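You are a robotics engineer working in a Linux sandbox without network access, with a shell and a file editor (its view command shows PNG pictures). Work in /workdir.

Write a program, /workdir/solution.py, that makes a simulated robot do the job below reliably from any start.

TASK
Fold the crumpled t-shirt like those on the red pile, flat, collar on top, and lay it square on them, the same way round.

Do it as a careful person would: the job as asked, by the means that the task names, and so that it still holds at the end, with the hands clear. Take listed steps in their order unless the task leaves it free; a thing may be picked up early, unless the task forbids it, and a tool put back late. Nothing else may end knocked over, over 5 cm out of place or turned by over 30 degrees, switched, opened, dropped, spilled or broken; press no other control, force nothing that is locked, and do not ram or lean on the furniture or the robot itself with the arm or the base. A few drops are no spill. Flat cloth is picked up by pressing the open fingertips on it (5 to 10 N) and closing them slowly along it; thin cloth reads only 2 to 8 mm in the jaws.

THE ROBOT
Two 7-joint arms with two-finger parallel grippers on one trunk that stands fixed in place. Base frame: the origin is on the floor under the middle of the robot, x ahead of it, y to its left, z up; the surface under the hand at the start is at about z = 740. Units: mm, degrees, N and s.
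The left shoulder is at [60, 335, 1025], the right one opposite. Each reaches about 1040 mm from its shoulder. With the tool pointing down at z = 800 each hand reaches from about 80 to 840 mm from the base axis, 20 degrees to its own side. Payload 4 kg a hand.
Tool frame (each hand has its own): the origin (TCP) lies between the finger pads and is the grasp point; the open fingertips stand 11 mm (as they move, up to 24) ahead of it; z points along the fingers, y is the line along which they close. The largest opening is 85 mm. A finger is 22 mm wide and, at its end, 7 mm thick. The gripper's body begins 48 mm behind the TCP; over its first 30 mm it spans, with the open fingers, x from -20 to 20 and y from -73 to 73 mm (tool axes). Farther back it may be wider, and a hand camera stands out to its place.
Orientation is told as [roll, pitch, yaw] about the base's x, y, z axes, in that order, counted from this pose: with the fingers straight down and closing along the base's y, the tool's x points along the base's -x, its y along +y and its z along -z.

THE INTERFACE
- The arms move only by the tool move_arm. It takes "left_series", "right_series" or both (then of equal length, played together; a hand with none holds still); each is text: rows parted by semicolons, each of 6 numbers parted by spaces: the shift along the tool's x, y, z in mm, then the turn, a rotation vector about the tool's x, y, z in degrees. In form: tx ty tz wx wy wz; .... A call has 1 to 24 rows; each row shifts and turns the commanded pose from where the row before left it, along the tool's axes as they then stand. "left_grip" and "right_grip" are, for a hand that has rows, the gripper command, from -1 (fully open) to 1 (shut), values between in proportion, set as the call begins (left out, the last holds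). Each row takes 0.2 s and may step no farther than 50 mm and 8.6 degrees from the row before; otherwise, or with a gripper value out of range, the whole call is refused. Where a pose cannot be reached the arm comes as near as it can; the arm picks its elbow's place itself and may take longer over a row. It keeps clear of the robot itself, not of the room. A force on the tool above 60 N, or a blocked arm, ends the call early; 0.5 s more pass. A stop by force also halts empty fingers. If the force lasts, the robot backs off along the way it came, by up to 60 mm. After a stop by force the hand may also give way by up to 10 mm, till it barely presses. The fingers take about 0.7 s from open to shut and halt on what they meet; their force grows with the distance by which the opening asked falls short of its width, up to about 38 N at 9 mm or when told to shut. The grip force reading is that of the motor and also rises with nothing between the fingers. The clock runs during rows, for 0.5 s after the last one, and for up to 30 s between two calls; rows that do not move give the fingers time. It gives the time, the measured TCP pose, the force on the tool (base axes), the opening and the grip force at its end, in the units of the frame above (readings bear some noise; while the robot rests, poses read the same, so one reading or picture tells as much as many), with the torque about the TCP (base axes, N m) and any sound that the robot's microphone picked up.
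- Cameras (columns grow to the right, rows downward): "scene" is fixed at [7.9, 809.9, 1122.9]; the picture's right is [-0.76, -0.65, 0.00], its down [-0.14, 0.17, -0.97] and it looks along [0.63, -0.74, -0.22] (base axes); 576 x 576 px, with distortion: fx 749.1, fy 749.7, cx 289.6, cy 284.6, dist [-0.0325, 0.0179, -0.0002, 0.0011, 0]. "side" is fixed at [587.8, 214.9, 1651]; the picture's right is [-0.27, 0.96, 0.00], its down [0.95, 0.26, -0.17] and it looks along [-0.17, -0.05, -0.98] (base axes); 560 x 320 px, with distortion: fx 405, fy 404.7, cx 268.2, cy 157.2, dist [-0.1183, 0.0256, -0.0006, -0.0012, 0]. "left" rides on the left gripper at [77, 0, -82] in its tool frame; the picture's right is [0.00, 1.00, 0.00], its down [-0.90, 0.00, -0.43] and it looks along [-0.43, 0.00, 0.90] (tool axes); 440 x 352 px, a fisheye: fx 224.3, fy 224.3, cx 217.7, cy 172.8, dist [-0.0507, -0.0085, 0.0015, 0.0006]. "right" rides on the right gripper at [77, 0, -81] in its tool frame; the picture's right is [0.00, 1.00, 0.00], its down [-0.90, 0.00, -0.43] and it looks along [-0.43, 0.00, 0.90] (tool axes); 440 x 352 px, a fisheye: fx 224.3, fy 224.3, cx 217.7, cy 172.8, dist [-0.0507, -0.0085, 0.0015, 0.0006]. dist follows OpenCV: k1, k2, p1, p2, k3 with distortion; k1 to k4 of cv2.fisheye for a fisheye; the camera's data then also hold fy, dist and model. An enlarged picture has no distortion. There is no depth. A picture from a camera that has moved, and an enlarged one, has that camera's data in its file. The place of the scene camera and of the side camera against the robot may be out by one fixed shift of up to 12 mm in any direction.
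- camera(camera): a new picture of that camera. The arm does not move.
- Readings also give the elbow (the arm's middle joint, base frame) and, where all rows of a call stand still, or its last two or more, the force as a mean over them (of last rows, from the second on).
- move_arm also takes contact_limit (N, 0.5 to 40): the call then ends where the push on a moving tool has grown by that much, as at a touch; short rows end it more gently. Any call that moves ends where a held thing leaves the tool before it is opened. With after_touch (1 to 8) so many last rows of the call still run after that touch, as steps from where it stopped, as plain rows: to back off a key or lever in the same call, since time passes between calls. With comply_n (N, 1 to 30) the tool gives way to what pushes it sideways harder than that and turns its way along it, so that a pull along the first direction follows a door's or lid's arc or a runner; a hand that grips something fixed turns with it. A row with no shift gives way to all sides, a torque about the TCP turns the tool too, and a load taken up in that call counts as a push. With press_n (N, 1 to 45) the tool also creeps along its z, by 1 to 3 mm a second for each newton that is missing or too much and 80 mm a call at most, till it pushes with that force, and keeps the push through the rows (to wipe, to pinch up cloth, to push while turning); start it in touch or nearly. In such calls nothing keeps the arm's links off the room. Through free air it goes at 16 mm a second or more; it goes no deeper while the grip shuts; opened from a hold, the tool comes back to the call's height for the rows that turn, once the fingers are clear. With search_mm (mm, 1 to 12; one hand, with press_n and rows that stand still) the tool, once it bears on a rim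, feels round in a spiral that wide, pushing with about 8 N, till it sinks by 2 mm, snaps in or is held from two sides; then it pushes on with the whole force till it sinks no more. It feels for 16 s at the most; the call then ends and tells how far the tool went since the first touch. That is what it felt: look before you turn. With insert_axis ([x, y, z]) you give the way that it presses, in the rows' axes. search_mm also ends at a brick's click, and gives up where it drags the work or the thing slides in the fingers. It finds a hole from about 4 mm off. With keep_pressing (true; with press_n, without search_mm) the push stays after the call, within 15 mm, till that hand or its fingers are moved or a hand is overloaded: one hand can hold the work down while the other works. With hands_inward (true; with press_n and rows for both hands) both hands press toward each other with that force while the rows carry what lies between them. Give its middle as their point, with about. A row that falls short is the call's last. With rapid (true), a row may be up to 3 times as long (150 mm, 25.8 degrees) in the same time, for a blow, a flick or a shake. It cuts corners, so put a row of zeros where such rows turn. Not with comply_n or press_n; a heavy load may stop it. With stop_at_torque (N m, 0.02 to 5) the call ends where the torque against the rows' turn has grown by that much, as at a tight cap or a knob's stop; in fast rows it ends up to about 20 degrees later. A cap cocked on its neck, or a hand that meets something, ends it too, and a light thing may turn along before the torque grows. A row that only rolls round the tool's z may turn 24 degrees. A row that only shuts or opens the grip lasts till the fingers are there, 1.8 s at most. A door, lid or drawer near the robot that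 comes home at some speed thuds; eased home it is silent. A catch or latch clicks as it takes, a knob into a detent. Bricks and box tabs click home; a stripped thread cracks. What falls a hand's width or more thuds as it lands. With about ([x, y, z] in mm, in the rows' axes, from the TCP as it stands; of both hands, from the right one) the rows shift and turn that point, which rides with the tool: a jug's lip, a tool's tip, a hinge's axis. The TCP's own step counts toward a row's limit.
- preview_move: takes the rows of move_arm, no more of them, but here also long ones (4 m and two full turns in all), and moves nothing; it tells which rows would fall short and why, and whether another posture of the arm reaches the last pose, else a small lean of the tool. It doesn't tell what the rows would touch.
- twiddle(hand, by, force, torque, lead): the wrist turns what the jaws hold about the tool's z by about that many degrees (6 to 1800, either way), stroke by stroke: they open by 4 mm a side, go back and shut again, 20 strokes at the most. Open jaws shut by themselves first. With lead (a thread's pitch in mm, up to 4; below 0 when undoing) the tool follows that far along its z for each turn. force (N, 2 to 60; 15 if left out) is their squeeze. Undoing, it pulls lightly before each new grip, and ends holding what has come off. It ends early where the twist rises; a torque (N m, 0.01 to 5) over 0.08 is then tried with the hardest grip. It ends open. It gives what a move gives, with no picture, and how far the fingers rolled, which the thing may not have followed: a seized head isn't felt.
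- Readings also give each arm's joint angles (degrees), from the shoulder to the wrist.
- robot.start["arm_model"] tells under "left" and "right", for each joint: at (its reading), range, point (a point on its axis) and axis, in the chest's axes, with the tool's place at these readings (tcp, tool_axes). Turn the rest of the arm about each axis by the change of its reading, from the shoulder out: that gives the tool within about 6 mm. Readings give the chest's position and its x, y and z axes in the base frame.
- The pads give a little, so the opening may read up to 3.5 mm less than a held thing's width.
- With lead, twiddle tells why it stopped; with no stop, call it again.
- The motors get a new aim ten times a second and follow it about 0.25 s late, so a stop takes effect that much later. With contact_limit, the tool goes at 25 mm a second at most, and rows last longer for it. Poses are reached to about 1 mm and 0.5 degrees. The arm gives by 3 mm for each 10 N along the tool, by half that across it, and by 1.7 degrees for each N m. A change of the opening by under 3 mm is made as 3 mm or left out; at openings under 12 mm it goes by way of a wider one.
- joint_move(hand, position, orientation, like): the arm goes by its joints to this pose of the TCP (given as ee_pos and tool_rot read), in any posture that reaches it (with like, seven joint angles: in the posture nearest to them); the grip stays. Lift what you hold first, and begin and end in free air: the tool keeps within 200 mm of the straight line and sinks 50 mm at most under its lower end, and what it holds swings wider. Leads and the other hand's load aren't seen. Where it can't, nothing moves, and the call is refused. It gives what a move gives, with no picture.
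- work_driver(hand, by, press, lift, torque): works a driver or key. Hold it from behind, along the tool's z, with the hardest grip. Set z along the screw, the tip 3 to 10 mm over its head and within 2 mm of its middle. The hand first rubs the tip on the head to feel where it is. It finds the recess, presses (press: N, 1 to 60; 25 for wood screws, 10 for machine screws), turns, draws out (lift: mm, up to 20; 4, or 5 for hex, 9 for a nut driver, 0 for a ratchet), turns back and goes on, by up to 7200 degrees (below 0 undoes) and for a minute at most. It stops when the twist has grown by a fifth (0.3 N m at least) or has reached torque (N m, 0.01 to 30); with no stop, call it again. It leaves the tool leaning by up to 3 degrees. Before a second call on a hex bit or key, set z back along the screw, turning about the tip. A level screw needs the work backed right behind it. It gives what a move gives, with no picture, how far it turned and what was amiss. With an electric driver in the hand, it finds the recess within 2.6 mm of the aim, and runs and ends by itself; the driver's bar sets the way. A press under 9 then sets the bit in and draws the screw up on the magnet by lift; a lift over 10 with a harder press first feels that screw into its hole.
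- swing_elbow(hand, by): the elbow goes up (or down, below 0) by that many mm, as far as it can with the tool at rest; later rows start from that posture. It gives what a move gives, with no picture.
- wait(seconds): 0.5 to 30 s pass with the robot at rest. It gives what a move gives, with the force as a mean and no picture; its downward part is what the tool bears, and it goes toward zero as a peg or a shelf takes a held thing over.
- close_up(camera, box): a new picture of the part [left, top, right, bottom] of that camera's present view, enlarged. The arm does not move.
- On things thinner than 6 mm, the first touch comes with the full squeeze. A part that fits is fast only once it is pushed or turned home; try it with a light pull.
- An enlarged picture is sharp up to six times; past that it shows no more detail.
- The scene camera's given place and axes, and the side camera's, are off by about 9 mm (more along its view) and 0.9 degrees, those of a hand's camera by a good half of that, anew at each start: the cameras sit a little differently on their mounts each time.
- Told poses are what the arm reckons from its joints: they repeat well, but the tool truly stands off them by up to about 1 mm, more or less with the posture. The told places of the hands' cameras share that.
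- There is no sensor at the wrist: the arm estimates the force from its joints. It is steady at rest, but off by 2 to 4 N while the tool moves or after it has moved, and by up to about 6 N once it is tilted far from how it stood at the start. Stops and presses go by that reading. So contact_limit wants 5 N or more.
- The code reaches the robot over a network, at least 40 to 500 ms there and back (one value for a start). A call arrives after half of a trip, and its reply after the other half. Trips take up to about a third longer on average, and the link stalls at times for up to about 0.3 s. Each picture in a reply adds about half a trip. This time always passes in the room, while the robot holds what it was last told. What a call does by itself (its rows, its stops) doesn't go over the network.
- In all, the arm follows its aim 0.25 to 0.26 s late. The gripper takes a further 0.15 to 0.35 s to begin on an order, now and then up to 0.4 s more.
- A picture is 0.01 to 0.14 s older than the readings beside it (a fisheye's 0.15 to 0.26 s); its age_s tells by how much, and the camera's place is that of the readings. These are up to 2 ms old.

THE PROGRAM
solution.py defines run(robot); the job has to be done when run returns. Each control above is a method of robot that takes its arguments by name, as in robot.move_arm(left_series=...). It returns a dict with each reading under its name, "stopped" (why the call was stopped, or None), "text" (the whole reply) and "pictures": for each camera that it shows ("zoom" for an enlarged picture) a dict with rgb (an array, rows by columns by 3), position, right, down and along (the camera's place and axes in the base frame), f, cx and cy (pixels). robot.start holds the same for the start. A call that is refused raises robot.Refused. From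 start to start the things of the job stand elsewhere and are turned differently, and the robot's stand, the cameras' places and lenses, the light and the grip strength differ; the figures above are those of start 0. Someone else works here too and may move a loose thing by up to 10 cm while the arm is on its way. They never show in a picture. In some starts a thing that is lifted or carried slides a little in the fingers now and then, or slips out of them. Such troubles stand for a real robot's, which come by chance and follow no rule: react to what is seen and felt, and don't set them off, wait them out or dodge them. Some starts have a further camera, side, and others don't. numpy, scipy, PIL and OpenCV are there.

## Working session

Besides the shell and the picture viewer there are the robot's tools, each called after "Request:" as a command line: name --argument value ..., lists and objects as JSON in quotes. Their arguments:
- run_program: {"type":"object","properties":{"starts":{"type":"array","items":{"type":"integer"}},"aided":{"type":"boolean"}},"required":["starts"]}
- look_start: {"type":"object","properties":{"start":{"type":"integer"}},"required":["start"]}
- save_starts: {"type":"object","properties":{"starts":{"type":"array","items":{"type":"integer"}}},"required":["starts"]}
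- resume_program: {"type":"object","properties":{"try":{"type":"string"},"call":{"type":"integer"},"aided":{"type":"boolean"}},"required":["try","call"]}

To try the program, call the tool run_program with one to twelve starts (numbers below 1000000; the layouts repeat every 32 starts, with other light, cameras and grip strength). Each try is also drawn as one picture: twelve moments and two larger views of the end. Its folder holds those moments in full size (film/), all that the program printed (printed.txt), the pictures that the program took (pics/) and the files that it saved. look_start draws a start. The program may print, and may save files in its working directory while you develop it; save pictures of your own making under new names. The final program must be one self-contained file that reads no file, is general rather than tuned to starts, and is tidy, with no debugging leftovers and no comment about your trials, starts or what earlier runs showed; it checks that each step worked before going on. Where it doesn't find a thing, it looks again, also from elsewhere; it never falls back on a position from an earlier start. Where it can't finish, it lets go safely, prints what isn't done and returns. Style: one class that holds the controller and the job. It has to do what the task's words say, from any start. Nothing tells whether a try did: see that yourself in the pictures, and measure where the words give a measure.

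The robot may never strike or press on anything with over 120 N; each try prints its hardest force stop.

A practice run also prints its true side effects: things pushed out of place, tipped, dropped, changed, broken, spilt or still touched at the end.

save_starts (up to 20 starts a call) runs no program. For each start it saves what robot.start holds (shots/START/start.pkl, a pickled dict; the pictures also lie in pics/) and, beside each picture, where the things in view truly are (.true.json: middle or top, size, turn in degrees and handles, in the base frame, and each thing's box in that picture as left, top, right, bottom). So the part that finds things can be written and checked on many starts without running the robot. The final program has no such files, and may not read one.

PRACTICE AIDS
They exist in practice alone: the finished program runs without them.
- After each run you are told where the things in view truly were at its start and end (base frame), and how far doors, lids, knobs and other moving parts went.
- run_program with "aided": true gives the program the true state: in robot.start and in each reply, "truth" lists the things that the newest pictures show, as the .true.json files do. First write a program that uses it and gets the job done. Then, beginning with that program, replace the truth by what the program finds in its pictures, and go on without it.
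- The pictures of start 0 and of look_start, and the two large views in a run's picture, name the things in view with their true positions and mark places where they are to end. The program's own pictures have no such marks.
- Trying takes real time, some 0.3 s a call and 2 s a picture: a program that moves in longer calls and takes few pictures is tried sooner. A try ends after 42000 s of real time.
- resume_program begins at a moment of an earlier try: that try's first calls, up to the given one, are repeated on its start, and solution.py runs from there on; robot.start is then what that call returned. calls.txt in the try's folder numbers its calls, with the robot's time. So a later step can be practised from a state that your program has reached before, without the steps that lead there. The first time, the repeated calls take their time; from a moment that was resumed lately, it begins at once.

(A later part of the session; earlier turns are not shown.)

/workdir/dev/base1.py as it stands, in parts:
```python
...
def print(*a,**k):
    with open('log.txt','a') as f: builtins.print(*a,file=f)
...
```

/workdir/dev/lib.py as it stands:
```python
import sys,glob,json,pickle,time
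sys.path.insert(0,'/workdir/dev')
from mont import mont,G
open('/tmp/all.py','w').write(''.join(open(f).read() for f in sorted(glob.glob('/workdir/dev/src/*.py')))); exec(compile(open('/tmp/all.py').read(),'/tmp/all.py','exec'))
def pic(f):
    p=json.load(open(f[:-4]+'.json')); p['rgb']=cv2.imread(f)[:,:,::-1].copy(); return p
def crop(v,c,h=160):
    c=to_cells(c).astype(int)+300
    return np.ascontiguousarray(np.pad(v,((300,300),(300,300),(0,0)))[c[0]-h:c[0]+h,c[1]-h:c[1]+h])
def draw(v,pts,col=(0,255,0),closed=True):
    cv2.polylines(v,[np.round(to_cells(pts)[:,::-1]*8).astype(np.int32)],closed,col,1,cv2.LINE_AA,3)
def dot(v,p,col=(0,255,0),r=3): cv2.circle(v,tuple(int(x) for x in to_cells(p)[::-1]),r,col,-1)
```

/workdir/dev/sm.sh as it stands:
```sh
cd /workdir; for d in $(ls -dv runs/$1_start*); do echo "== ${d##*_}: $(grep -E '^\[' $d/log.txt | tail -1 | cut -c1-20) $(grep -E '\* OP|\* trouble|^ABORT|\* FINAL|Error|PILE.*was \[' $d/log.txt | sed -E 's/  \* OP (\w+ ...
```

```bash
cd /workdir && cat dev/src/e_job.py dev/src/f_run.py dev/src/y_dev.py dev/exp.py
```

```text
    # Opening the shirt out

    def fitted(self, shirt, frame, lines):
        """The shirt's frame and fold lines, and the errors along its body's outline."""
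        def visible(points):
            return (self.table_margin(points) > 6) & (self.pile_distance(points) > 35)

        return fit_outline(shirt, frame, lines, visible)

    def fit_whole(self, shirt, hem, meant):
        """The frame of the shirt if it lies spread out (else None), and how far its outline is off."""
        guesses = [] if meant is None else [meant]
        if hem is not None:
            up = heading(hem[0] - hem[1]) - 90
            guesses.append(np.r_[hem.mean(0) + SHIRT_LENGTH * unit(up), up])
        fits = [self.fitted(shirt, guess, {}) for guess in guesses]
        frame, _, errors = min(fits, key=lambda fit: fit[2].mean(), default=(None, None, [99]))
        return frame if np.percentile(errors, 70) < 16 else None, np.percentile(errors, 90)

    def sharpest_tip(self, shirt):
        edge = contour(self.pinchable(shirt))
        tips = np.c_[edge, np.full(len(edge), 100)]
        reach = np.minimum(*(effort({hand: tips}) for hand in HANDS))
        score = corners(edge)[1] + 0.4 * length(edge - middle(shirt)) - 8 * reach - 100 * (self.pile_distance(edge) < 35)
        return edge[score.argmax()]

    def far_tips(self, shirt):
        """The tip that hung lowest from the line last held, and the tip farthest from that."""
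        edge = contour(self.pinchable(shirt))
        depth = length(edge[:, None] - np.linspace(*self.held, 12)).min(-1)
        sharp = 0.25 * corners(edge)[1]
        first = edge[(depth + sharp).argmax()]
        return first, edge[(length(edge - first) + sharp).argmax()]

    def outer_tips(self, shirt, frame):
        """The two tips that reach out farthest to the sides, well away from the hem: the sleeves."""
        edge = contour(self.pinchable(shirt))
        across, down = within(frame, edge).T
        return [edge[(side * across - 0.5 * np.maximum(down, SLEEVE_TIP[1])).argmax()] for side in (1, -1)]

    def any_spot(self, shirt):
        spots = VIEW_POINTS[self.pinchable(shirt)]
        return spots[self.random.integers(len(spots))]

    def open_out(self):
        """Works on the shirt till it lies flat with its print up; returns its frame.

        Hung from any point, its lowest point is a corner. Hung from two corners in turn, it soon
        hangs from its sleeves, which frees the hem; hung from the hem, it frees the collar.
        """
        meant, after_hem = None, False
        flat_lays = spreads = setbacks = 0
        while setbacks < 6:
            shirt, white = self.see_shirt()
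            on_table = area(self.pinchable(shirt)) > 12000
            hem = find_hem(shirt) if on_table else None
            frame, misfit = self.fit_whole(shirt, hem, meant) if on_table else (None, None)
            if frame is not None and area(white) > 2000:
                if max(misfit, abs(within(frame, middle(white))[0])) < 8 + 2 * flat_lays:
                    if self.fold_strain(frame) <= MOST_STRAIN:
                        return frame
                    self.shunned.append(self.last_lay)
            by_hem = hem is not None and not after_hem and (frame is not None or spreads < 12)
            if area(shirt) < 72000 and spreads:
                spreads += 1
            try:
                if not on_table:
                    self.take_back()
                    meant, flat_lays, spreads = None, 0, 0
                elif setbacks >= 3 or flat_lays >= 8 or self.held is None or (spreads >= 6 and frame is None and not by_hem):
                    tip = (self.any_spot(shirt) if setbacks >= 2 else
                           self.sharpest_tip(shirt) if self.held is None else self.far_tips(shirt)[0])
                    self.draw_out(find_pinch(self.pinchable(shirt), tip))
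                    meant, flat_lays, spreads = None, 0, 0
                elif frame is not None and area(white) < 400:
                    meant, by_hem = self.turn_over(shirt, frame), False
                elif by_hem or frame is not None:
                    tips = hem if by_hem else self.nearest_tips(shirt, place(frame, mirrored([SHOULDER_SEAM])))
                    meant, flat_lays = self.lay_flat(shirt, tips, by_hem), flat_lays + 1
                else:
                    self.spread(shirt, self.far_tips(shirt) if meant is None else self.outer_tips(shirt, meant))
                    meant, spreads = None, spreads + 1
                after_hem, setbacks = by_hem and meant is not None, 0
            except Trouble as trouble:
                after_hem, setbacks = by_hem, setbacks + 1
                if self.recover(trouble):
                    meant, after_hem, spreads = None, False, 0
        raise Trouble("the shirt couldn't be laid flat")

    def recover(self, trouble):
        """Frees the hands after a step that failed. Returns whether cloth was laid down."""
        if isinstance(trouble, OutOfReach):
            self.shunned.append(self.last_lay)
        return self.let_go()

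    def let_go(self):
        """Frees and parks both hands, laying down what they hold. Returns whether they held cloth."""
        holder = min(filter(self.holds, HANDS), default=None,
                     key=lambda hand: length(self.pose(hand)[:2] - SHOULDER[hand][:2]))
        self.grip([hand for hand in HANDS if hand != holder], 45)
        self.rise(HANDS)
        if holder:
            self.held = None
            with suppress(Trouble):
                high = np.array([self.edges[0, 0] + 300, SIDE[holder] * 300, TABLE + 480, 0, 15, 0], float)
                self.unwind(OTHER[holder], self.parked(OTHER[holder]))
                self.unwind(holder, high)
                self.shirt_place = high[:2]
                self.draw_out({holder: high[[0, 1, 3]]}, in_hand=True)
            self.grip([holder], 45)
            self.rise([holder])
        with suppress(Trouble):
            self.park()
        return holder is not None

    # Folding

    def plan_tuck(self, frame, side, line, height):
        """A plan to lift the shirt along a line and lay it back so that the side beyond ends up under."""
        path = [(0, 90, 0), (0, -0.5, 0), (-0.8 * height, height, 0), (-0.95 * height, height - 5, 0),
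                (-65, 55, 20), (-15, 20, 30), (20, 6, 30), (10, 70, 15)]
        tracks = [[(*place(frame, (side * (line + wider + out), down)), TABLE + up, frame[2], 0, -side * roll)
                   for out, up, roll in path] for wider, down in ((-self.taper, 44), (self.taper, SHIRT_LENGTH - 17))]
        give = np.array([(20, 40, 10), (15, 40, 0)] + [(15, 40, 30)] * 2 + [(15, 40, 20)] * 3 + [(30, 40, 40)], float)
        return self.shared_plan(tracks, give)

    def fold(self, plan, left, opening):
        if left > 2 * MOST_STRAIN:
            raise OutOfReach("the arms can't reach the fold")
        self.pinch(plan, opening)
        self.lay_down({hand: poses[2:] for hand, poses in plan.items()}, 35, 24)

    def fold_sides(self, frame):
        """Tucks both sides under; returns the frame in the middle of the strip that is left.

        The first fold widens a little when the second is made, and both do when the strip is halved.
        """
        lines, half = {}, self.pile_size[0] / 2 - 4
        first = min((1, -1), key=lambda side: length(place(frame, (side * 150, 200)) - self.pile_middle))
        for side, height in ((first, 190), (-first, 165)):
            line = half - 0.5 * (lines[first] + 8 - half) if lines else half - 5
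            self.fold(*self.plan_tuck(frame, side, line, height), 30)
            shirt, white = self.see_shirt()
            if area(white) < 2000:
                raise Trouble("the print isn't on top after a tuck")
            frame, lines, errors = self.fitted(shirt, np.r_[place(frame, (side * 15, 0)), frame[2]], {**lines, side: line + 4})
            if np.percentile(errors, 90) > 11 or abs(lines[side] - half) > 20:
                raise Trouble("a side didn't fold under neatly")
        return np.r_[place(frame, ((lines[1] - lines[-1]) / 2, 0)), frame[2]]

    taper, grasp_x, grasp_opening = 0, 56, 50

    def plan_half(self, frame):
        """A plan to pick the strip up across its middle, which halves it, and lay it on the pile."""
        fold, top = self.pile_size[1] + 6, self.pile_top + 6
        goal = np.r_[place(self.pile, (0, -7)), frame[2] + wrap(self.pile[2] - frame[2])]
        path = [(frame, fold, TABLE + 90, 0), (frame, fold, TABLE - 1, 0), (frame, fold - 110, TABLE + 170, 0),
                (frame, fold - 150, top + 255, 0), (goal, -45, top + 250, 0), (goal, -45, top + 205, 0),
                (goal, fold - 80, top + 50, 20), (goal, fold - 14, top + 6, 35), (goal, fold + 10, top + 60, 25)]
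        tracks = [[(*place(at, (side * self.grasp_x, down)), z, at[2] + 90, 0, -lean) for at, down, z, lean in path]
                  for side in (1, -1)]
        give = np.array([(20, 30, 10), (12, 30, 5), (15, 20, 30)] + [(15, 25, 40)] * 3
                        + [(12, 20, 25), (10, 15, 20), (30, 40, 40)], float)
        return self.shared_plan(tracks, give)

    def inspect(self):
        """How far the shirt on the pile is off in each respect, as shares of what may pass."""
        picture = self.look(self.pile_middle, 230)[1]
        cloth = cloth_and_print(top_view(picture, self.pile_top + 15))[0]
        white = cloth_and_print(top_view(picture, self.pile_top + 30))[1] & (self.pile_distance(VIEW_POINTS) < 0)
        if area(white) < 2000:
            return {"its print isn't on top": np.inf}
        stack = max(regions(cloth, 0), key=lambda part: area(part & grown(white, 20)))
        edge, spots = within(self.pile, contour(stack)), within(self.pile, VIEW_POINTS[white])
        low, high, size = edge.min(0), edge.max(0), self.pile_size + 10
        frame, body, _ = fit_packet(stack, self.pile_middle, [self.pile[2]])
        beyond = box_distance(within(frame, contour(stack)), np.array([-body[0] / 2, 0]), body * [0.5, 1])
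        return {"its size is off": np.abs(high - low - size).max() / 23,
                "its edges are off": np.abs([low + [size[0] / 2, 5], high - size * [0.5, 1] + [0, 5]]).max() / 20,
                "it isn't in the middle": np.abs(spots.mean(0) - PRINT_MIDDLE).max() / 18,
                "it lies askew": abs(wrap(frame[2] - self.pile[2])) / 7,
                "a part sticks out": beyond.max() / 13}

    def work(self):
        """Does the job, starting afresh where a fold fails. Returns what is still amiss, or None."""
        self.survey()
        for _ in range(6):
            try:
                frame = self.fold_sides(self.open_out())
                self.measure_pile()
                self.fold(*self.plan_half(frame), self.grasp_opening)
                self.held, self.shirt_place = None, None
                amiss = ", ".join(flaw for flaw, share in self.inspect().items() if share > 1)
                if not amiss or self.pinches > MOST_PINCHES - 15:
                    break
            except Trouble as trouble:
                amiss, self.held = str(trouble), None
                self.recover(trouble)
        return amiss or None


def run(robot):
    folder = ShirtFolder(robot)
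    try:
        amiss = folder.work()
    except (Trouble, OutOfTries) as trouble:
        amiss = str(trouble)
    with suppress(Trouble):
        folder.let_go()
    print(f"Not done: the shirt doesn't lie neatly on the pile ({amiss})." if amiss else "The shirt lies folded on the pile.")

import time,os,re,builtins,pickle,traceback,sys
np.set_printoptions(suppress=True,precision=1,linewidth=200)
def log(*a):
    with open('log.txt','a') as f: builtins.print(*a,file=f)
KEEP=('mounts','edges','pile','pile_size','pile_top','shirt_place','calls','held','taper','grasp_x','grasp_opening')
class Dev(ShirtFolder):
    limit=9000; again=False
    def __init__(s,robot):
        super().__init__(robot); s.t0=time.time(); s.n=0; s.calls=0; s.view=None; s.finals=0; s.known={}
        m=re.search(r'start(\d+)',os.getcwd()); s.id=int(m.group(1)) if m else -1
    def vary(s): pass
    def inspect(s):
        r=super().inspect(); s.shots=[s.last[1]]; t=s.truth(); s.finals+=1
        log('  * FINAL',s.finals,{k[-10:]:round(float(v),2) for k,v in r.items()},'pile',s.pile,s.pile_size,round(s.pile_top),'par',s.taper,s.grasp_x,s.grasp_opening)
        s.view=top_view(s.shots[0],s.pile_top+15); s.c=s.pile_middle; s.n+=1
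        cv2.polylines(s.view,[to_cells(place(s.pile,packet_outline(*s.pile_size)))[:,::-1].round().astype(np.int32)],True,(0,255,0)); s.save(); s.view=None
        hand='left' if s.pile_middle[1]>0 else 'right'
        try:
            for turn in (SIDE[hand]*-80,):
                d=s.bearing(hand,s.pile_middle)+turn
                s.travel({hand:np.r_[s.pile_middle-230*unit(d),TABLE+160,d+180,-42,0]},rest=2); w=s.picture(hand)
                q=project(w,np.c_[s.pile_middle+170*unit(np.arange(0,360,30)),np.tile([TABLE,TABLE+90],6)]); b=np.r_[np.clip(q.min(0),0,(440,352)),np.clip(q.max(0),0,(440,352))]
                s.shots.append(s.picture(hand,[int(v) for v in b]))
                s.rise([hand]); s.move({hand:[s.pose(hand)+[0,0,150,0,0,0]]})
        except Trouble as e: log('side view',e)
        s.park()
        pickle.dump({k:getattr(s,k) for k in KEEP+('shots',)}|{'truth':t,'r':r},open(f'final{s.finals}.pkl','wb'))
        s.vary()
        if s.again and time.time()-s.t0>s.limit-2600: log('ABORT done'); raise SystemExit
        return {'again':2} if s.again else r
    def fitted(s,shirt,frame,lines):
        r=super().fitted(shirt,frame,lines); log(f'  * fit {r[0]} { {k:round(float(v)) for k,v in r[1].items()} } body {np.percentile(r[2],[50,70,90,100])} print {area(s.white):.0f}',within(r[0],middle(s.white)) if s.white.any() else ''); return r
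    def recover(s,trouble): log(f'  * trouble {trouble}'); return super().recover(trouble)
    def call(s,control,**kw):
        r=super().call(control,**kw); s.calls+=1; l=s.state
        if control in('camera','close_up'): return r
        if control=='preview_move':
            if 'fall short' in r['text']: log('      preview',r['text'][:250])
            return r
        if time.time()-s.t0>s.limit: log('ABORT time'); raise SystemExit
        st=[f.name for f in traceback.extract_stack()[:-1] if f.filename==traceback.extract_stack()[-1].filename and f.name not in('run','work','move','<genexpr>')]
        n=max([v.count(';')+1 for k,v in kw.items() if k.endswith('series')]+[0])
        log(f"[{time.time()-s.t0:5.0f}] #{s.calls} t={l['t']:.1f} {'>'.join(st[-3:])} {n}r {(l['stopped'] or '')[:90]}",*[f"{h[0].upper()}{s.pose(h).round().astype(int).tolist()} F{l[h+'_ft_force']} w{l[h+'_width']} q{np.round(l[h+'_joint angles']).astype(int).tolist()}".replace(', ',',') for h in HANDS if h+'_series' in kw or kw.get('hand')==h])
        for ln in r['text'].split('\n'):
            if not re.match(r'(t:|left_|right_|chest|left joints|right joints|stop)',ln): log('      !',ln[:200])
        return r
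    def truth(s):
        t=s.state.get('truth')
        if t is None: return None
        if isinstance(t,dict): t=t['things']
        out=None
        for x in t:
            if 'lies_open' in x: log('   truth',{k:v for k,v in x.items() if k not in('name','box')}); out=x
            elif 'yaw' in x:
                k=x['centre'][2]>760; v=np.r_[x['centre'][:2],x['yaw']]
                if k not in s.known or np.abs(v-s.known[k]).max()>2: log('  * PILE',k,v,'was',s.known.get(k)); s.known[k]=v
        return out
    def see_shirt(s):
        shirt,white=super().see_shirt(); s.white=white; t=s.truth(); s.n+=1
        s.view=top_view(s.seen[1],743); s.c=middle(shirt) if shirt.any() else s.pile_middle; s.save()
        pickle.dump({k:getattr(s,k) for k in KEEP}|{'pic':s.seen[1],'truth':t},open(f's{s.n:02d}.pkl','wb'))
        log(f'  * SEE {s.n} at call {s.calls} area {area(shirt):.0f} print {area(white):.0f}'); return shirt,white
    def save(s):
        c=to_cells(s.c).astype(int)+200
        cv2.imwrite(f'c{s.n:02d}.png',np.pad(s.view,((200,200),(200,200),(0,0)))[c[0]-160:c[0]+160,c[1]-160:c[1]+160,::-1])
    def pinch(s,plan,opening):
        fr=[(f.f_code.co_name,f.f_locals) for f,_ in traceback.walk_stack(sys._getframe())]
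        op=[('hem' if v['by_hem'] else 'shoulders') if n=='lay_flat' else 'tuck' if n=='fold_sides' else n for n,v in fr if n in('take_back','draw_out','spread','lay_flat','turn_over','fold_sides')]
        op=op[-1] if op else 'half'; log('  * OP',op,s.last_lay)
        if s.view is not None:
            for h,p in plan.items():
                a,b=(tuple(int(v) for v in to_cells(p[1][:2]+k*opening/2*unit(p[1][3]+90))[::-1]) for k in(1,-1))
                cv2.line(s.view,a,b,(0,255,0) if h=='left' else (0,160,255),2)
            c=to_cells(s.c).astype(int); cv2.putText(s.view,op,(int(c[1])-145,int(c[0])+152),0,0.6,(0,0,255),2); s.save()
        super().pinch(plan,opening)
    def best_plan(s,tracks,give):
        r=super().best_plan(tracks,give); log(f'      plan {list(tracks)} {r[1]:.1f} {r[2]:.1f}'); return r
    def look(s,*a,**k):
        s.last=super().look(*a,**k)
        if a[1]==320: s.seen=s.last
        return s.last
def guarded(f):
    def run(robot):
        try: f(robot)
        except (Exception,SystemExit): log(traceback.format_exc())
    return run
class Exp(Dev):
    limit=10000; again=True
    def vary(s):
        s.taper,s.grasp_x,s.grasp_opening=[(0,56,50),(3,56,50),(0,66,50),(0,56,36)][(s.id+s.finals)%4]
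@guarded
def run(robot):
    e=Exp(robot); e.vary(); log(e.work())
```

```bash
cd /workdir && nproc && free -g | head -2 && ls runs | tail -14 && ls runs/020_start21 | head -60 && sh dev/sm.sh 020 && cat dev/fin.py
```

```text
2
               total        used        free      shared  buff/cache   available
Mem:               3           0           3           0           0           3
019_start8
019_start9
020_start12
020_start13
020_start14
020_start15
020_start16
020_start17
020_start18
020_start19
020_start20
020_start21
020_start22
020_start23
c01.png
c02.png
c03.png
c04.png
c05.png
c06.png
c07.png
c08.png
c09.png
c10.png
c11.png
c12.png
c13.png
c14.png
c15.png
c16.png
c17.png
c18.png
c19.png
c20.png
c21.png
c22.png
c23.png
c24.png
c25.png
c26.png
c27.png
c28.png
c29.png
c30.png
c31.png
c32.png
c33.png
c34.png
c35.png
c36.png
c37.png
c38.png
calls.txt
film.png
final1.pkl
final2.pkl
log.txt
printed.txt
s01.pkl
s02.pkl
s03.pkl
s04.pkl
s05.pkl
s06.pkl
s07.pkl
s08.pkl
s09.pkl
s10.pkl
s11.pkl
s12.pkl
s14.pkl
s15.pkl
s16.pkl
s17.pkl
== start12: [ 2170] #173 t=410.0 strip sp sp sp hem sh tuck [!the left hand fell short] tuck [!the left hand fell short] tuck [!the left hand fell short] tuck [!the left hand fell short] tuck [!the left hand fell short] tuck [!the left hand fell short] 
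== start13: [ 9924] #524 t=1300. strip sp sp sp hem sh hem sh [!the arm stopped in row 1 (right hand): the held thing left the tool; t] sp sp sp strip sp sp [!the arm stopped in row 3 (left hand): the held thing left the tool; th] sp sp hem turn hem sp hem sp turn hem sp hem sp hem tuck [!a side didn't fold under neatly] strip sp sp ABORT time 
== start14: [ 9974] #553 t=1394. strip [!the arm stopped in row 4 (left hand): the held thing left the tool; th] sp sp sp hem [!the arms would fall short] sp sp hem sh hem sh hem sh tuck tuck [!the arms would fall short] strip [!the left hand fell short] strip [!the left hand fell short] strip sp [!the left hand fell short] sp sp [!the left hand fell short] sp [!the left hand fell short] sp [!the left hand fell short] strip sp sp sp sp strip sp sp hem [!the arm stopped in row 1 (right hand): the held thing left the tool; t] sp sp turn sp [!the left hand fell short] sp ABORT time 
== start15: [ 8267] #430 t=1216. strip [!the arm stopped in row 4 (left hand): the held thing left the tool; th] strip [!the left hand fell short] strip sp sp hem sh tuck tuck half [!a pinch missed the cloth] strip sp sp sp hem sh tuck [!the arm stopped in row 17 (left hand): the arm was blocked (arm near t] sp sp sp hem sh tuck tuck half FINAL ABORT done 
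== start16: [ 7918] #425 t=1120. strip sp sp sp hem sh tuck tuck half FINAL take_back sp hem tuck tuck half {PILE} FINAL take_back sp {PILE} hem sh hem tuck tuck half {PILE} FINAL ABORT done 
== start17: [ 9985] #522 t=1410. strip sp sp sp sp hem turn hem sp strip sp sp hem sp hem turn sp hem sp strip sp sp sp sp hem sh hem sh hem sh hem sh ABORT time 
== start18: [ 9895] #556 t=1366. strip sp sp sp hem sh tuck tuck half [!the arms would fall short] strip sp hem sp hem sp sp sp hem turn tuck tuck half FINAL take_back sp sp hem turn hem tuck tuck half [!the arms would fall short] strip sp sp sp ABORT time 
== start19: [ 9992] #551 t=1384. strip sp sp hem [!the arm stopped in row 1 (right hand): the held thing left the tool; t] sp sp [!the arm stopped in row 4 (left hand): the held thing left the tool; th] sp sp sp hem turn sp hem sh hem sh tuck tuck half FINAL take_back sp sp sp hem sh hem sh tuck tuck [!a side didn't fold under neatly] strip sp sp sp ABORT time 
== start20: [ 8985] #1087 t=2204 strip sp sp sp hem turn sp strip sp sp hem sh tuck tuck [!the print isn't on top after a tuck] strip sp sp hem sh tuck tuck half FINAL take_back sp sp [!the arm stopped in row 2 (right hand): the held thing left the tool; t] take_back [!a pinch missed the cloth] take_back [!a pinch missed the cloth] take_back [!a pinch missed the cloth] take_back [!a pinch missed the cloth] take_back [!a pinch missed the cloth] [!the shirt couldn't be laid flat] take_back [!a pinch missed the cloth] take_back [!a pinch missed the cloth] take_back [!a pinch missed the cloth] take_back [!a pinch missed the cloth] take_back [!a pinch missed the cloth] take_back [!a pinch missed the cloth] [!the shirt couldn't be laid flat] take_back [!a pinch missed the cloth] take_back [!a pinch missed the cloth] take_back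 [!a pinch missed the cloth] take_back [!a pinch missed the cloth] take_back [!a pinch missed the cloth] take_back [!a pinch missed the cloth] [!the shirt couldn't be laid flat] take_back [!a pinch missed the cloth] take_back [!a pinch missed the cloth] take_back [!a pinch missed the cloth] take_back [!a pinch missed the cloth] take_back [!a pinch missed the cloth] take_back [!a pinch missed the cloth] [!the shirt couldn't be laid flat] 
== start21: [ 9966] #606 t=1359. strip sp sp sp sp hem turn hem sh tuck tuck half FINAL take_back sp sp sp hem sh tuck tuck half FINAL take_back sp sp sp hem sh hem tuck [!the arms would fall short] strip sp sp hem turn [!the arms would fall short] turn hem ABORT time 
== start22: [ 7604] #421 t=963.4 strip [!the arm stopped in row 4 (left hand): the held thing left the tool; th] strip sp sp sp strip sp sp hem sh tuck tuck half {PILE} FINAL {PILE} take_back sp sp sp sp hem turn hem tuck tuck half {PILE} FINAL ABORT done 
== start23: [ 9950] #558 t=1368. strip sp sp sp hem sh [!the arm stopped in row 1 (left hand): the held thing left the tool; th] sp sp hem turn hem sp hem sh hem tuck tuck half {PILE} FINAL {PILE} take_back sp sp sp hem sh [!the arm stopped in row 1 (right hand): the held thing left the tool; t] sp sp hem turn hem sh tuck tuck half [!the arms would fall short] strip ABORT time 
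from lib import *
def fview(s,p,h,half=170,g=0.85):
    k=int(2*half/g); I=np.indices((k,k)); fr=s['pile']; P=place(fr,np.dstack([half-g*I[1],s['pile_size'][1]/2-half+g*I[0]]))
    px=project(p,np.dstack([P,np.full((k,k),h)])).astype(np.float32); v=cv2.remap(np.ascontiguousarray(p['rgb'][:,:,::-1]),px[...,0],px[...,1],cv2.INTER_CUBIC)
    v=cv2.convertScaleAbs(v,alpha=1.3); o=packet_outline(*s['pile_size']); q=np.c_[(half-o[:,0])/g,(o[:,1]+half-s['pile_size'][1]/2)/g]
    cv2.polylines(v,[q.round().astype(np.int32)],True,(0,255,0),1,cv2.LINE_AA)
    t=s.get('truth')
    if t:
        for nm,p in zip(['H','H','S','S','N'],t['own_corners']+[t['neck']]):
            o=within(fr,np.array(p[:2])); q=(int((half-o[0])/g),int((o[1]+half-s['pile_size'][1]/2)/g)); cv2.circle(v,q,2,(0,255,255),-1); cv2.putText(v,f'{nm}{p[2]-782:.0f}',(q[0]+4,q[1]),0,0.4,(255,255,0),1)
        cv2.putText(v,f"top {t['top_z']-782:.0f}",(5,k-8),0,0.5,(0,0,0),1)
    return v
if __name__=='__main__':
    T=[];L=[]; side=len(sys.argv)>4
    for f in G(sys.argv[1]+'/final*.pkl'):
        s=pickle.load(open(f,'rb')); L.append(f[5:-4].replace('start','').replace('final',''))
        T.append(cv2.resize(s['shots'][-1]['rgb'][:,:,::-1],(440,int(440*s['shots'][-1]['rgb'].shape[0]/s['shots'][-1]['rgb'].shape[1]))) if side else fview(s,s['shots'][0],s['pile_top']+15))
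        if side: T[-1]=np.pad(T[-1],((0,400),(0,0),(0,0)))[:300]
    mont(T,int(sys.argv[2]),labels=L,scale=float(sys.argv[3]))
```

```bash
cd /workdir/dev && cd .. && python3 dev/fin.py 'runs/020_*' 4 1.0 && grep -h FINAL runs/020_*/log.txt | cut -c1-220; head -5 runs/020_start21/calls.txt | cut -c1-200; wc -l runs/020_start21/calls.txt
```

```text
  * FINAL 1 {'ize is off': 0.86, 'es are off': 0.67, 'the middle': 0.55, 'lies askew': 0.21, 'sticks out': 0.96} pile [575.4  98.8  18. ] [176.9 218.1] 776 par 0 56 36
  * FINAL 1 {'ize is off': 1.13, 'es are off': 1.04, 'the middle': 0.32, 'lies askew': 0.28, 'sticks out': 1.07} pile [ 707.4 -434.5   10. ] [178.3 219.5] 776 par 0 56 50
  * FINAL 2 {'ize is off': 1.67, 'es are off': 1.51, 'the middle': 0.39, 'lies askew': 0.02, 'sticks out': 2.59} pile [ 705.7 -437.1    9.3] [178.3 219.5] 776 par 3 56 50
  * FINAL 3 {'ize is off': 1.18, 'es are off': 1.08, 'the middle': 0.71, 'lies askew': 0.7, 'sticks out': 1.94} pile [ 705.  -436.7    9.3] [178.3 219.5] 776 par 0 66 50
  * FINAL 1 {'ize is off': 2.93, 'es are off': 1.93, 'the middle': 1.14, 'lies askew': 1.0, 'sticks out': 2.99} pile [524.2 -44.7  15.3] [176.7 216.9] 778 par 0 66 50
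  * FINAL 1 {'ize is off': 3.15, 'es are off': 1.95, 'the middle': 0.37, 'lies askew': 0.14, 'sticks out': 2.15} pile [ 608.2 -268.4   24.3] [175.1 215.3] 780 par 0 56 36
  * FINAL 1 {'ize is off': 1.45, 'es are off': 1.58, 'the middle': 0.29, 'lies askew': 0.06, 'sticks out': 1.9} pile [ 826.  -310.   -28.3] [172.8 213.5] 778 par 0 56 50
  * FINAL 1 {'ize is off': 0.27, 'es are off': 0.19, 'the middle': 0.13, 'lies askew': 0.24, 'sticks out': 0.67} pile [641.7  90.1 -24.7] [175.4 216.7] 778 par 3 56 50
  * FINAL 2 {'ize is off': 2.48, 'es are off': 1.79, 'the middle': 0.81, 'lies askew': 0.75, 'sticks out': 1.39} pile [642.9  90.7 335.3] [175.4 216.7] 778 par 0 66 50
  * FINAL 1 {'ize is off': 0.75, 'es are off': 0.49, 'the middle': 0.43, 'lies askew': 0.04, 'sticks out': 1.18} pile [ 567.9 -418.8  329.2] [178.4 220.9] 776 par 0 66 50
  * FINAL 2 {'ize is off': 1.07, 'es are off': 1.39, 'the middle': 0.15, 'lies askew': 0.2, 'sticks out': 2.58} pile [ 560.3 -412.4  329.7] [178.4 220.9] 776 par 0 56 36
  * FINAL 1 {'ize is off': 1.94, 'es are off': 1.95, 'the middle': 0.27, 'lies askew': 0.31, 'sticks out': 2.62} pile [ 604.3 -358.4   19.8] [173.7 214.7] 778 par 0 56 36
1 7.2 s joint_move
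2 15.4 s joint_move
3 16.4 s wait
4 16.5 s camera
5 16.6 s camera
607 runs/020_start21/calls.txt
```

View /workdir/dev/v.png

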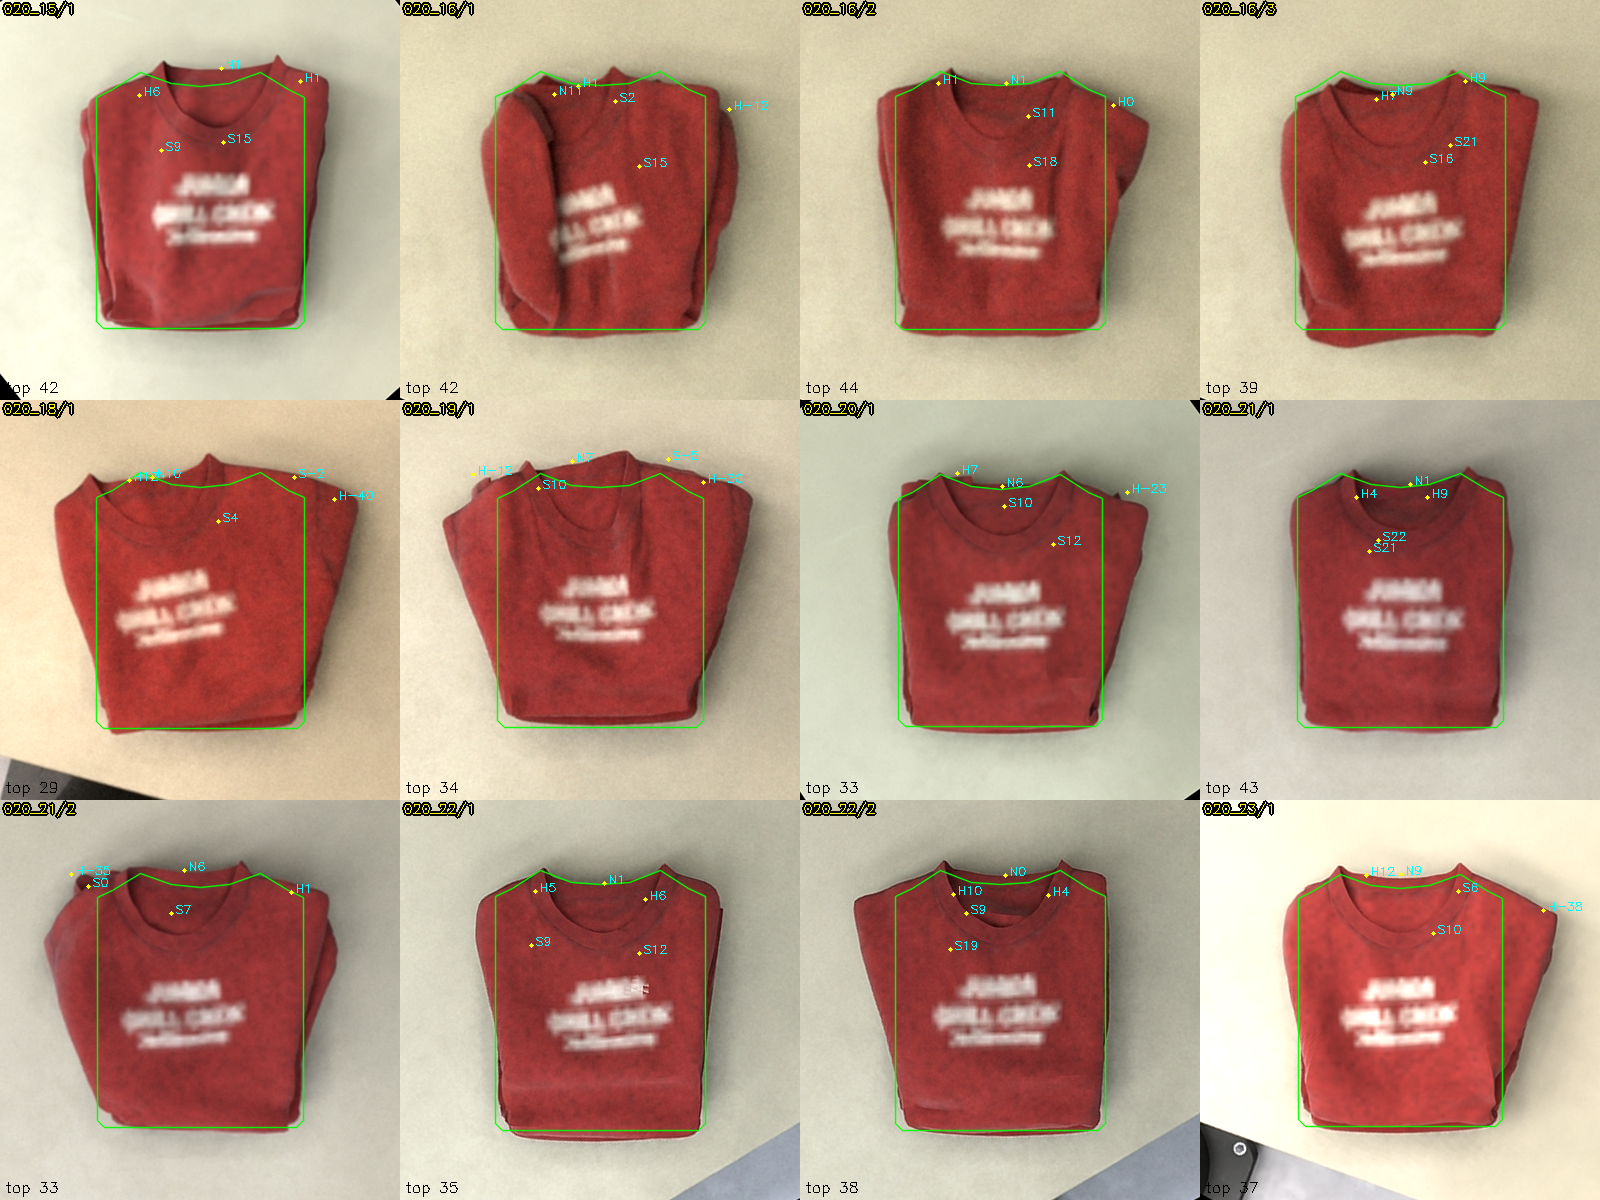

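```bash
cd /workdir && cp solution.py dev/solution020.py && cp -r dev/src dev/src020 && for s in 15 16 18 19 20 21 22 23; do echo == $s; grep -n -B3 "OP half" runs/020_start$s/log.txt | grep -E "SEE|OP half|#" | cut -c1-120; grep -E "SEE|OP half" runs/020_start$s/log.txt | grep -B1 "OP half" | head -2; done; cat > solution.py <<'EOF'
import time
def run(robot):
    print(time.time(), robot.start['t'], robot.start.keys())
EOF
```

```text
== 15
263-[ 3051] #171 t=459.7 look>look>travel 6r  L[434,90,1182,-34,18,0] F[-1.1,-2.9,-0.7] w84.8 q[2,6,-35,74,4,83,-2] R[43
266:  * OP half [678. 420.  20.]
654-[ 7954] #409 t=1169.9 look>look>travel 6r  L[435,89,1181,-33,18,0] F[-1.1,-1.8,1.2] w85.3 q[12,6,-23,74,3,82,-2] R[4
657:  * OP half [678. 420.  20.]
  * SEE 10 at call 170 area 68888 print 4396
  * OP half [678. 420.  20.]
== 16
183-[ 2570] #152 t=392.3 look>look>travel 6r  L[429,581,1020,30,0,0] F[0.0,2.1,0.8] w85.1 q[-9,21,38,84,-13,79,17] R[555
186:  * OP half [708. 155.  20.]
356-[ 4878] #259 t=677.1 look>look>travel 8r  L[429,580,1019,30,0,0] F[1.1,0.8,0.9] w85.1 q[0,24,52,84,-19,81,23] R[556,
359:  * OP half [ 428. -145. -130.]
572-[ 7548] #404 t=1072.3 look>look>travel 6r  L[430,580,1020,30,0,0] F[1.9,1.8,0.5] w85.1 q[-5,23,44,84,-16,80,19] R[55
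575:  * OP half [ 308.  -25. -180.]
  * SEE 9 at call 151 area 67692 print 4336
  * OP half [708. 155.  20.]
== 18
167-[ 2312] #150 t=348.4 look>look>travel 8r  L[430,620,1019,30,0,0] F[-0.2,-0.2,-1.7] w85.2 q[-28,23,16,79,-6,79,14] R[
170:  * OP half [628. 376.  30.]
443-[ 6164] #339 t=838.5 look>look>travel 8r  L[429,620,1021,30,0,0] F[1.1,-1.2,-1.6] w85.2 q[-19,24,30,79,-12,80,19] R[
446:  * OP half [408. 451. 140.]
676-[ 8831] #492 t=1220.1 look>look>travel 8r  L[431,620,1019,30,0,0] F[0.1,-1.1,-2.0] w85.2 q[-26,23,20,79,-8,80,15] R[
679:  * OP half [ 308.  196. -160.]
  * SEE 9 at call 149 area 70064 print 3924
  * OP half [628. 376.  30.]
== 19
525-[ 5897] #315 t=797.0 look>look>travel 8r  L[431,620,1020,30,0,0] F[-1.1,1.7,-1.1] w85.1 q[-17,24,33,79,-13,80,20] R[
528:  * OP half [604. 110.  20.]
  * SEE 19 at call 314 area 66436 print 4404
  * OP half [604. 110.  20.]
== 20
625-[ 6632] #346 t=971.7 look>look>travel 6r  L[430,619,1018,30,0,0] F[0.5,-0.4,-1.4] w85.2 q[-26,23,18,80,-7,79,15] R[6
628:  * OP half [838. 185.  10.]
  * SEE 23 at call 345 area 66592 print 4520
  * OP half [838. 185.  10.]
== 21
235-[ 3570] #203 t=464.8 look>look>travel 8r  L[501,154,1181,-22,18,0] F[-1.0,1.4,0.2] w85.3 q[-20,15,-58,69,17,85,-12] 
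238:  * OP half [ 692. -237.  -20.]
414-[ 6144] #355 t=790.4 look>look>travel 8r  L[502,152,1180,-23,18,0] F[-0.9,1.6,-1.1] w85.3 q[-23,19,-68,68,23,87,-16]
417:  * OP half [ 692. -237.  -20.]
  * SEE 12 at call 202 area 67568 print 4068
  * OP half [ 692. -237.  -20.]
== 22
234-[ 3729] #216 t=475.6 look>look>travel 8r  L[432,619,1021,30,0,0] F[0.4,0.0,-0.2] w84.8 q[-19,24,30,79,-12,80,19] R[4
237:  * OP half [706. -55. -10.]
476-[ 7212] #399 t=911.2 look>look>travel 8r  L[429,621,1019,30,0,0] F[0.3,0.2,1.0] w85.3 q[-10,26,45,80,-18,81,25] R[42
479:  * OP half [ 306.   65. -180.]
  * SEE 13 at call 215 area 68460 print 4248
  * OP half [706. -55. -10.]
== 23
465-[ 5483] #292 t=728.4 look>look>travel 6r  L[430,620,1020,30,0,0] F[0.1,-0.8,-0.5] w85.3 q[-11,26,44,79,-18,82,24] R[
468:  * OP half [ 358.  -40. -180.]
853-[ 9364] #537 t=1323.4 look>look>travel 8r  L[430,619,1018,30,0,0] F[-0.3,-0.1,-1.0] w85.3 q[-12,26,41,80,-17,81,23] 
856:  * OP half [738.  80.  10.]
  * SEE 18 at call 291 area 65284 print 4196
  * OP half [ 358.  -40. -180.]
```

Request:
resume_program --try "020_start21" --call 45

```text
start 21: the program ran to its end; ended at 68 s after 0 calls; force stops 0; side effects: promo shirt is still touched; picture: runs/021_start21/film.png
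truly, at the start (base frame, mm): red kids t-shirt middle [599.0, 424.0, 766.0], its own corners (two of the hem, then the upper outer ends) [[618.0, 425.0, 741.0], [563.0, 464.0, 741.0], [529.0, 488.0, 745.0], [690.0, 384.0, 741.0]], the middle of its top edge [552.0, 529.0, 741.0], 24% lying open; folded kids t-shirt middle [542.0, 136.0, 771.0], turned -114.0 degrees; folded kids t-shirt middle [551.0, 141.0, 750.0], turned -117.0 degrees
truly, at the end (base frame, mm): red kids t-shirt middle [407.0, 466.0, 824.0], its own corners (two of the hem, then the upper outer ends) [[491.0, 594.0, 742.0], [431.0, 542.0, 744.0], [360.0, 421.0, 793.0], [376.0, 530.0, 770.0]], the middle of its top edge [394.0, 467.0, 988.0], 16% lying open; folded kids t-shirt middle [542.0, 136.0, 771.0], turned -114.0 degrees; folded kids t-shirt middle [551.0, 141.0, 750.0], turned -117.0 degrees
1798916228.4073374 68.3 dict_keys(['stopped', 'text', 't', 'left_ee_pos', 'left_tool_rot', 'left_ft_force', 'left_wrist_torque', 'left_width', 'left_grasp_force', 'left_joint angles', 'left_elbow', 'right_ee_pos', 'right_tool_rot', 'right_ft_force', 'right_wrist_torque', 'right_width', 'right_grasp_force', 'right_joint angles', 'right_elbow', "left joints allow a turn about the tool's z of", 'chest position', 'chest axes', 'pictures', 'arm_model'])
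```

Request:
resume_program --try "020_start22" --call 45

```text
start 22: the program ran to its end; ended at 78 s after 0 calls; force stops 0; side effects: none; picture: runs/022_start22/film.png
truly, at the start (base frame, mm): red kids t-shirt middle [497.0, -137.0, 766.0], its own corners (two of the hem, then the upper outer ends) [[514.0, -145.0, 741.0], [487.0, -84.0, 741.0], [469.0, -46.0, 745.0], [555.0, -217.0, 741.0]], the middle of its top edge [510.0, -22.0, 741.0], 24% lying open; folded kids t-shirt middle [471.0, -364.0, 771.0], turned -121.0 degrees; folded kids t-shirt middle [479.0, -361.0, 750.0], turned -123.0 degrees
truly, at the end (base frame, mm): red kids t-shirt middle [497.0, -137.0, 764.0], its own corners (two of the hem, then the upper outer ends) [[514.0, -145.0, 741.0], [486.0, -85.0, 741.0], [469.0, -48.0, 744.0], [555.0, -217.0, 741.0]], the middle of its top edge [503.0, -17.0, 742.0], 24% lying open
1798916529.2517002 77.6 dict_keys(['stopped', 'text', 't', 'left_ee_pos', 'left_tool_rot', 'left_ft_force', 'left_wrist_torque', 'left_width', 'left_grasp_force', 'left_joint angles', 'left_elbow', 'right_ee_pos', 'right_tool_rot', 'right_ft_force', 'right_wrist_torque', 'right_width', 'right_grasp_force', 'right_joint angles', 'right_elbow', 'chest position', 'chest axes', '1.40 times; it has an f, cx and cy of its own', 'pictures', 'arm_model'])
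```

```bash
cd /workdir; grep -E "#4[3-6] " runs/020_start2[12]/log.txt | cut -c1-100
```

```text
runs/020_start21/log.txt:[  164] #43 t=57.3 pinch>pinch>touch_down 3r stopped in row 3 (left hand): 
runs/020_start21/log.txt:[  257] #44 t=62.8 pinch>pinch>grip 1r  L[534,519,744,90,3,0] F[0.2,0.0,2.0
runs/020_start21/log.txt:[  340] #45 t=68.3 open_out>draw_out>lay_down 24r  L[397,442,984,90,10,-7] 
runs/020_start21/log.txt:[  384] #46 t=70.8 open_out>draw_out>lay_down 6r  L[363,244,792,90,9,-5] F[
runs/020_start22/log.txt:[  198] #43 t=77.2 look>look>travel 6r  L[430,621,1020,30,0,0] F[1.4,0.5,0.
runs/020_start22/log.txt:[  203] #46 t=81.5 pinch>park>travel 4r  L[430,619,1020,30,0,0] F[0.0,0.2,0
```

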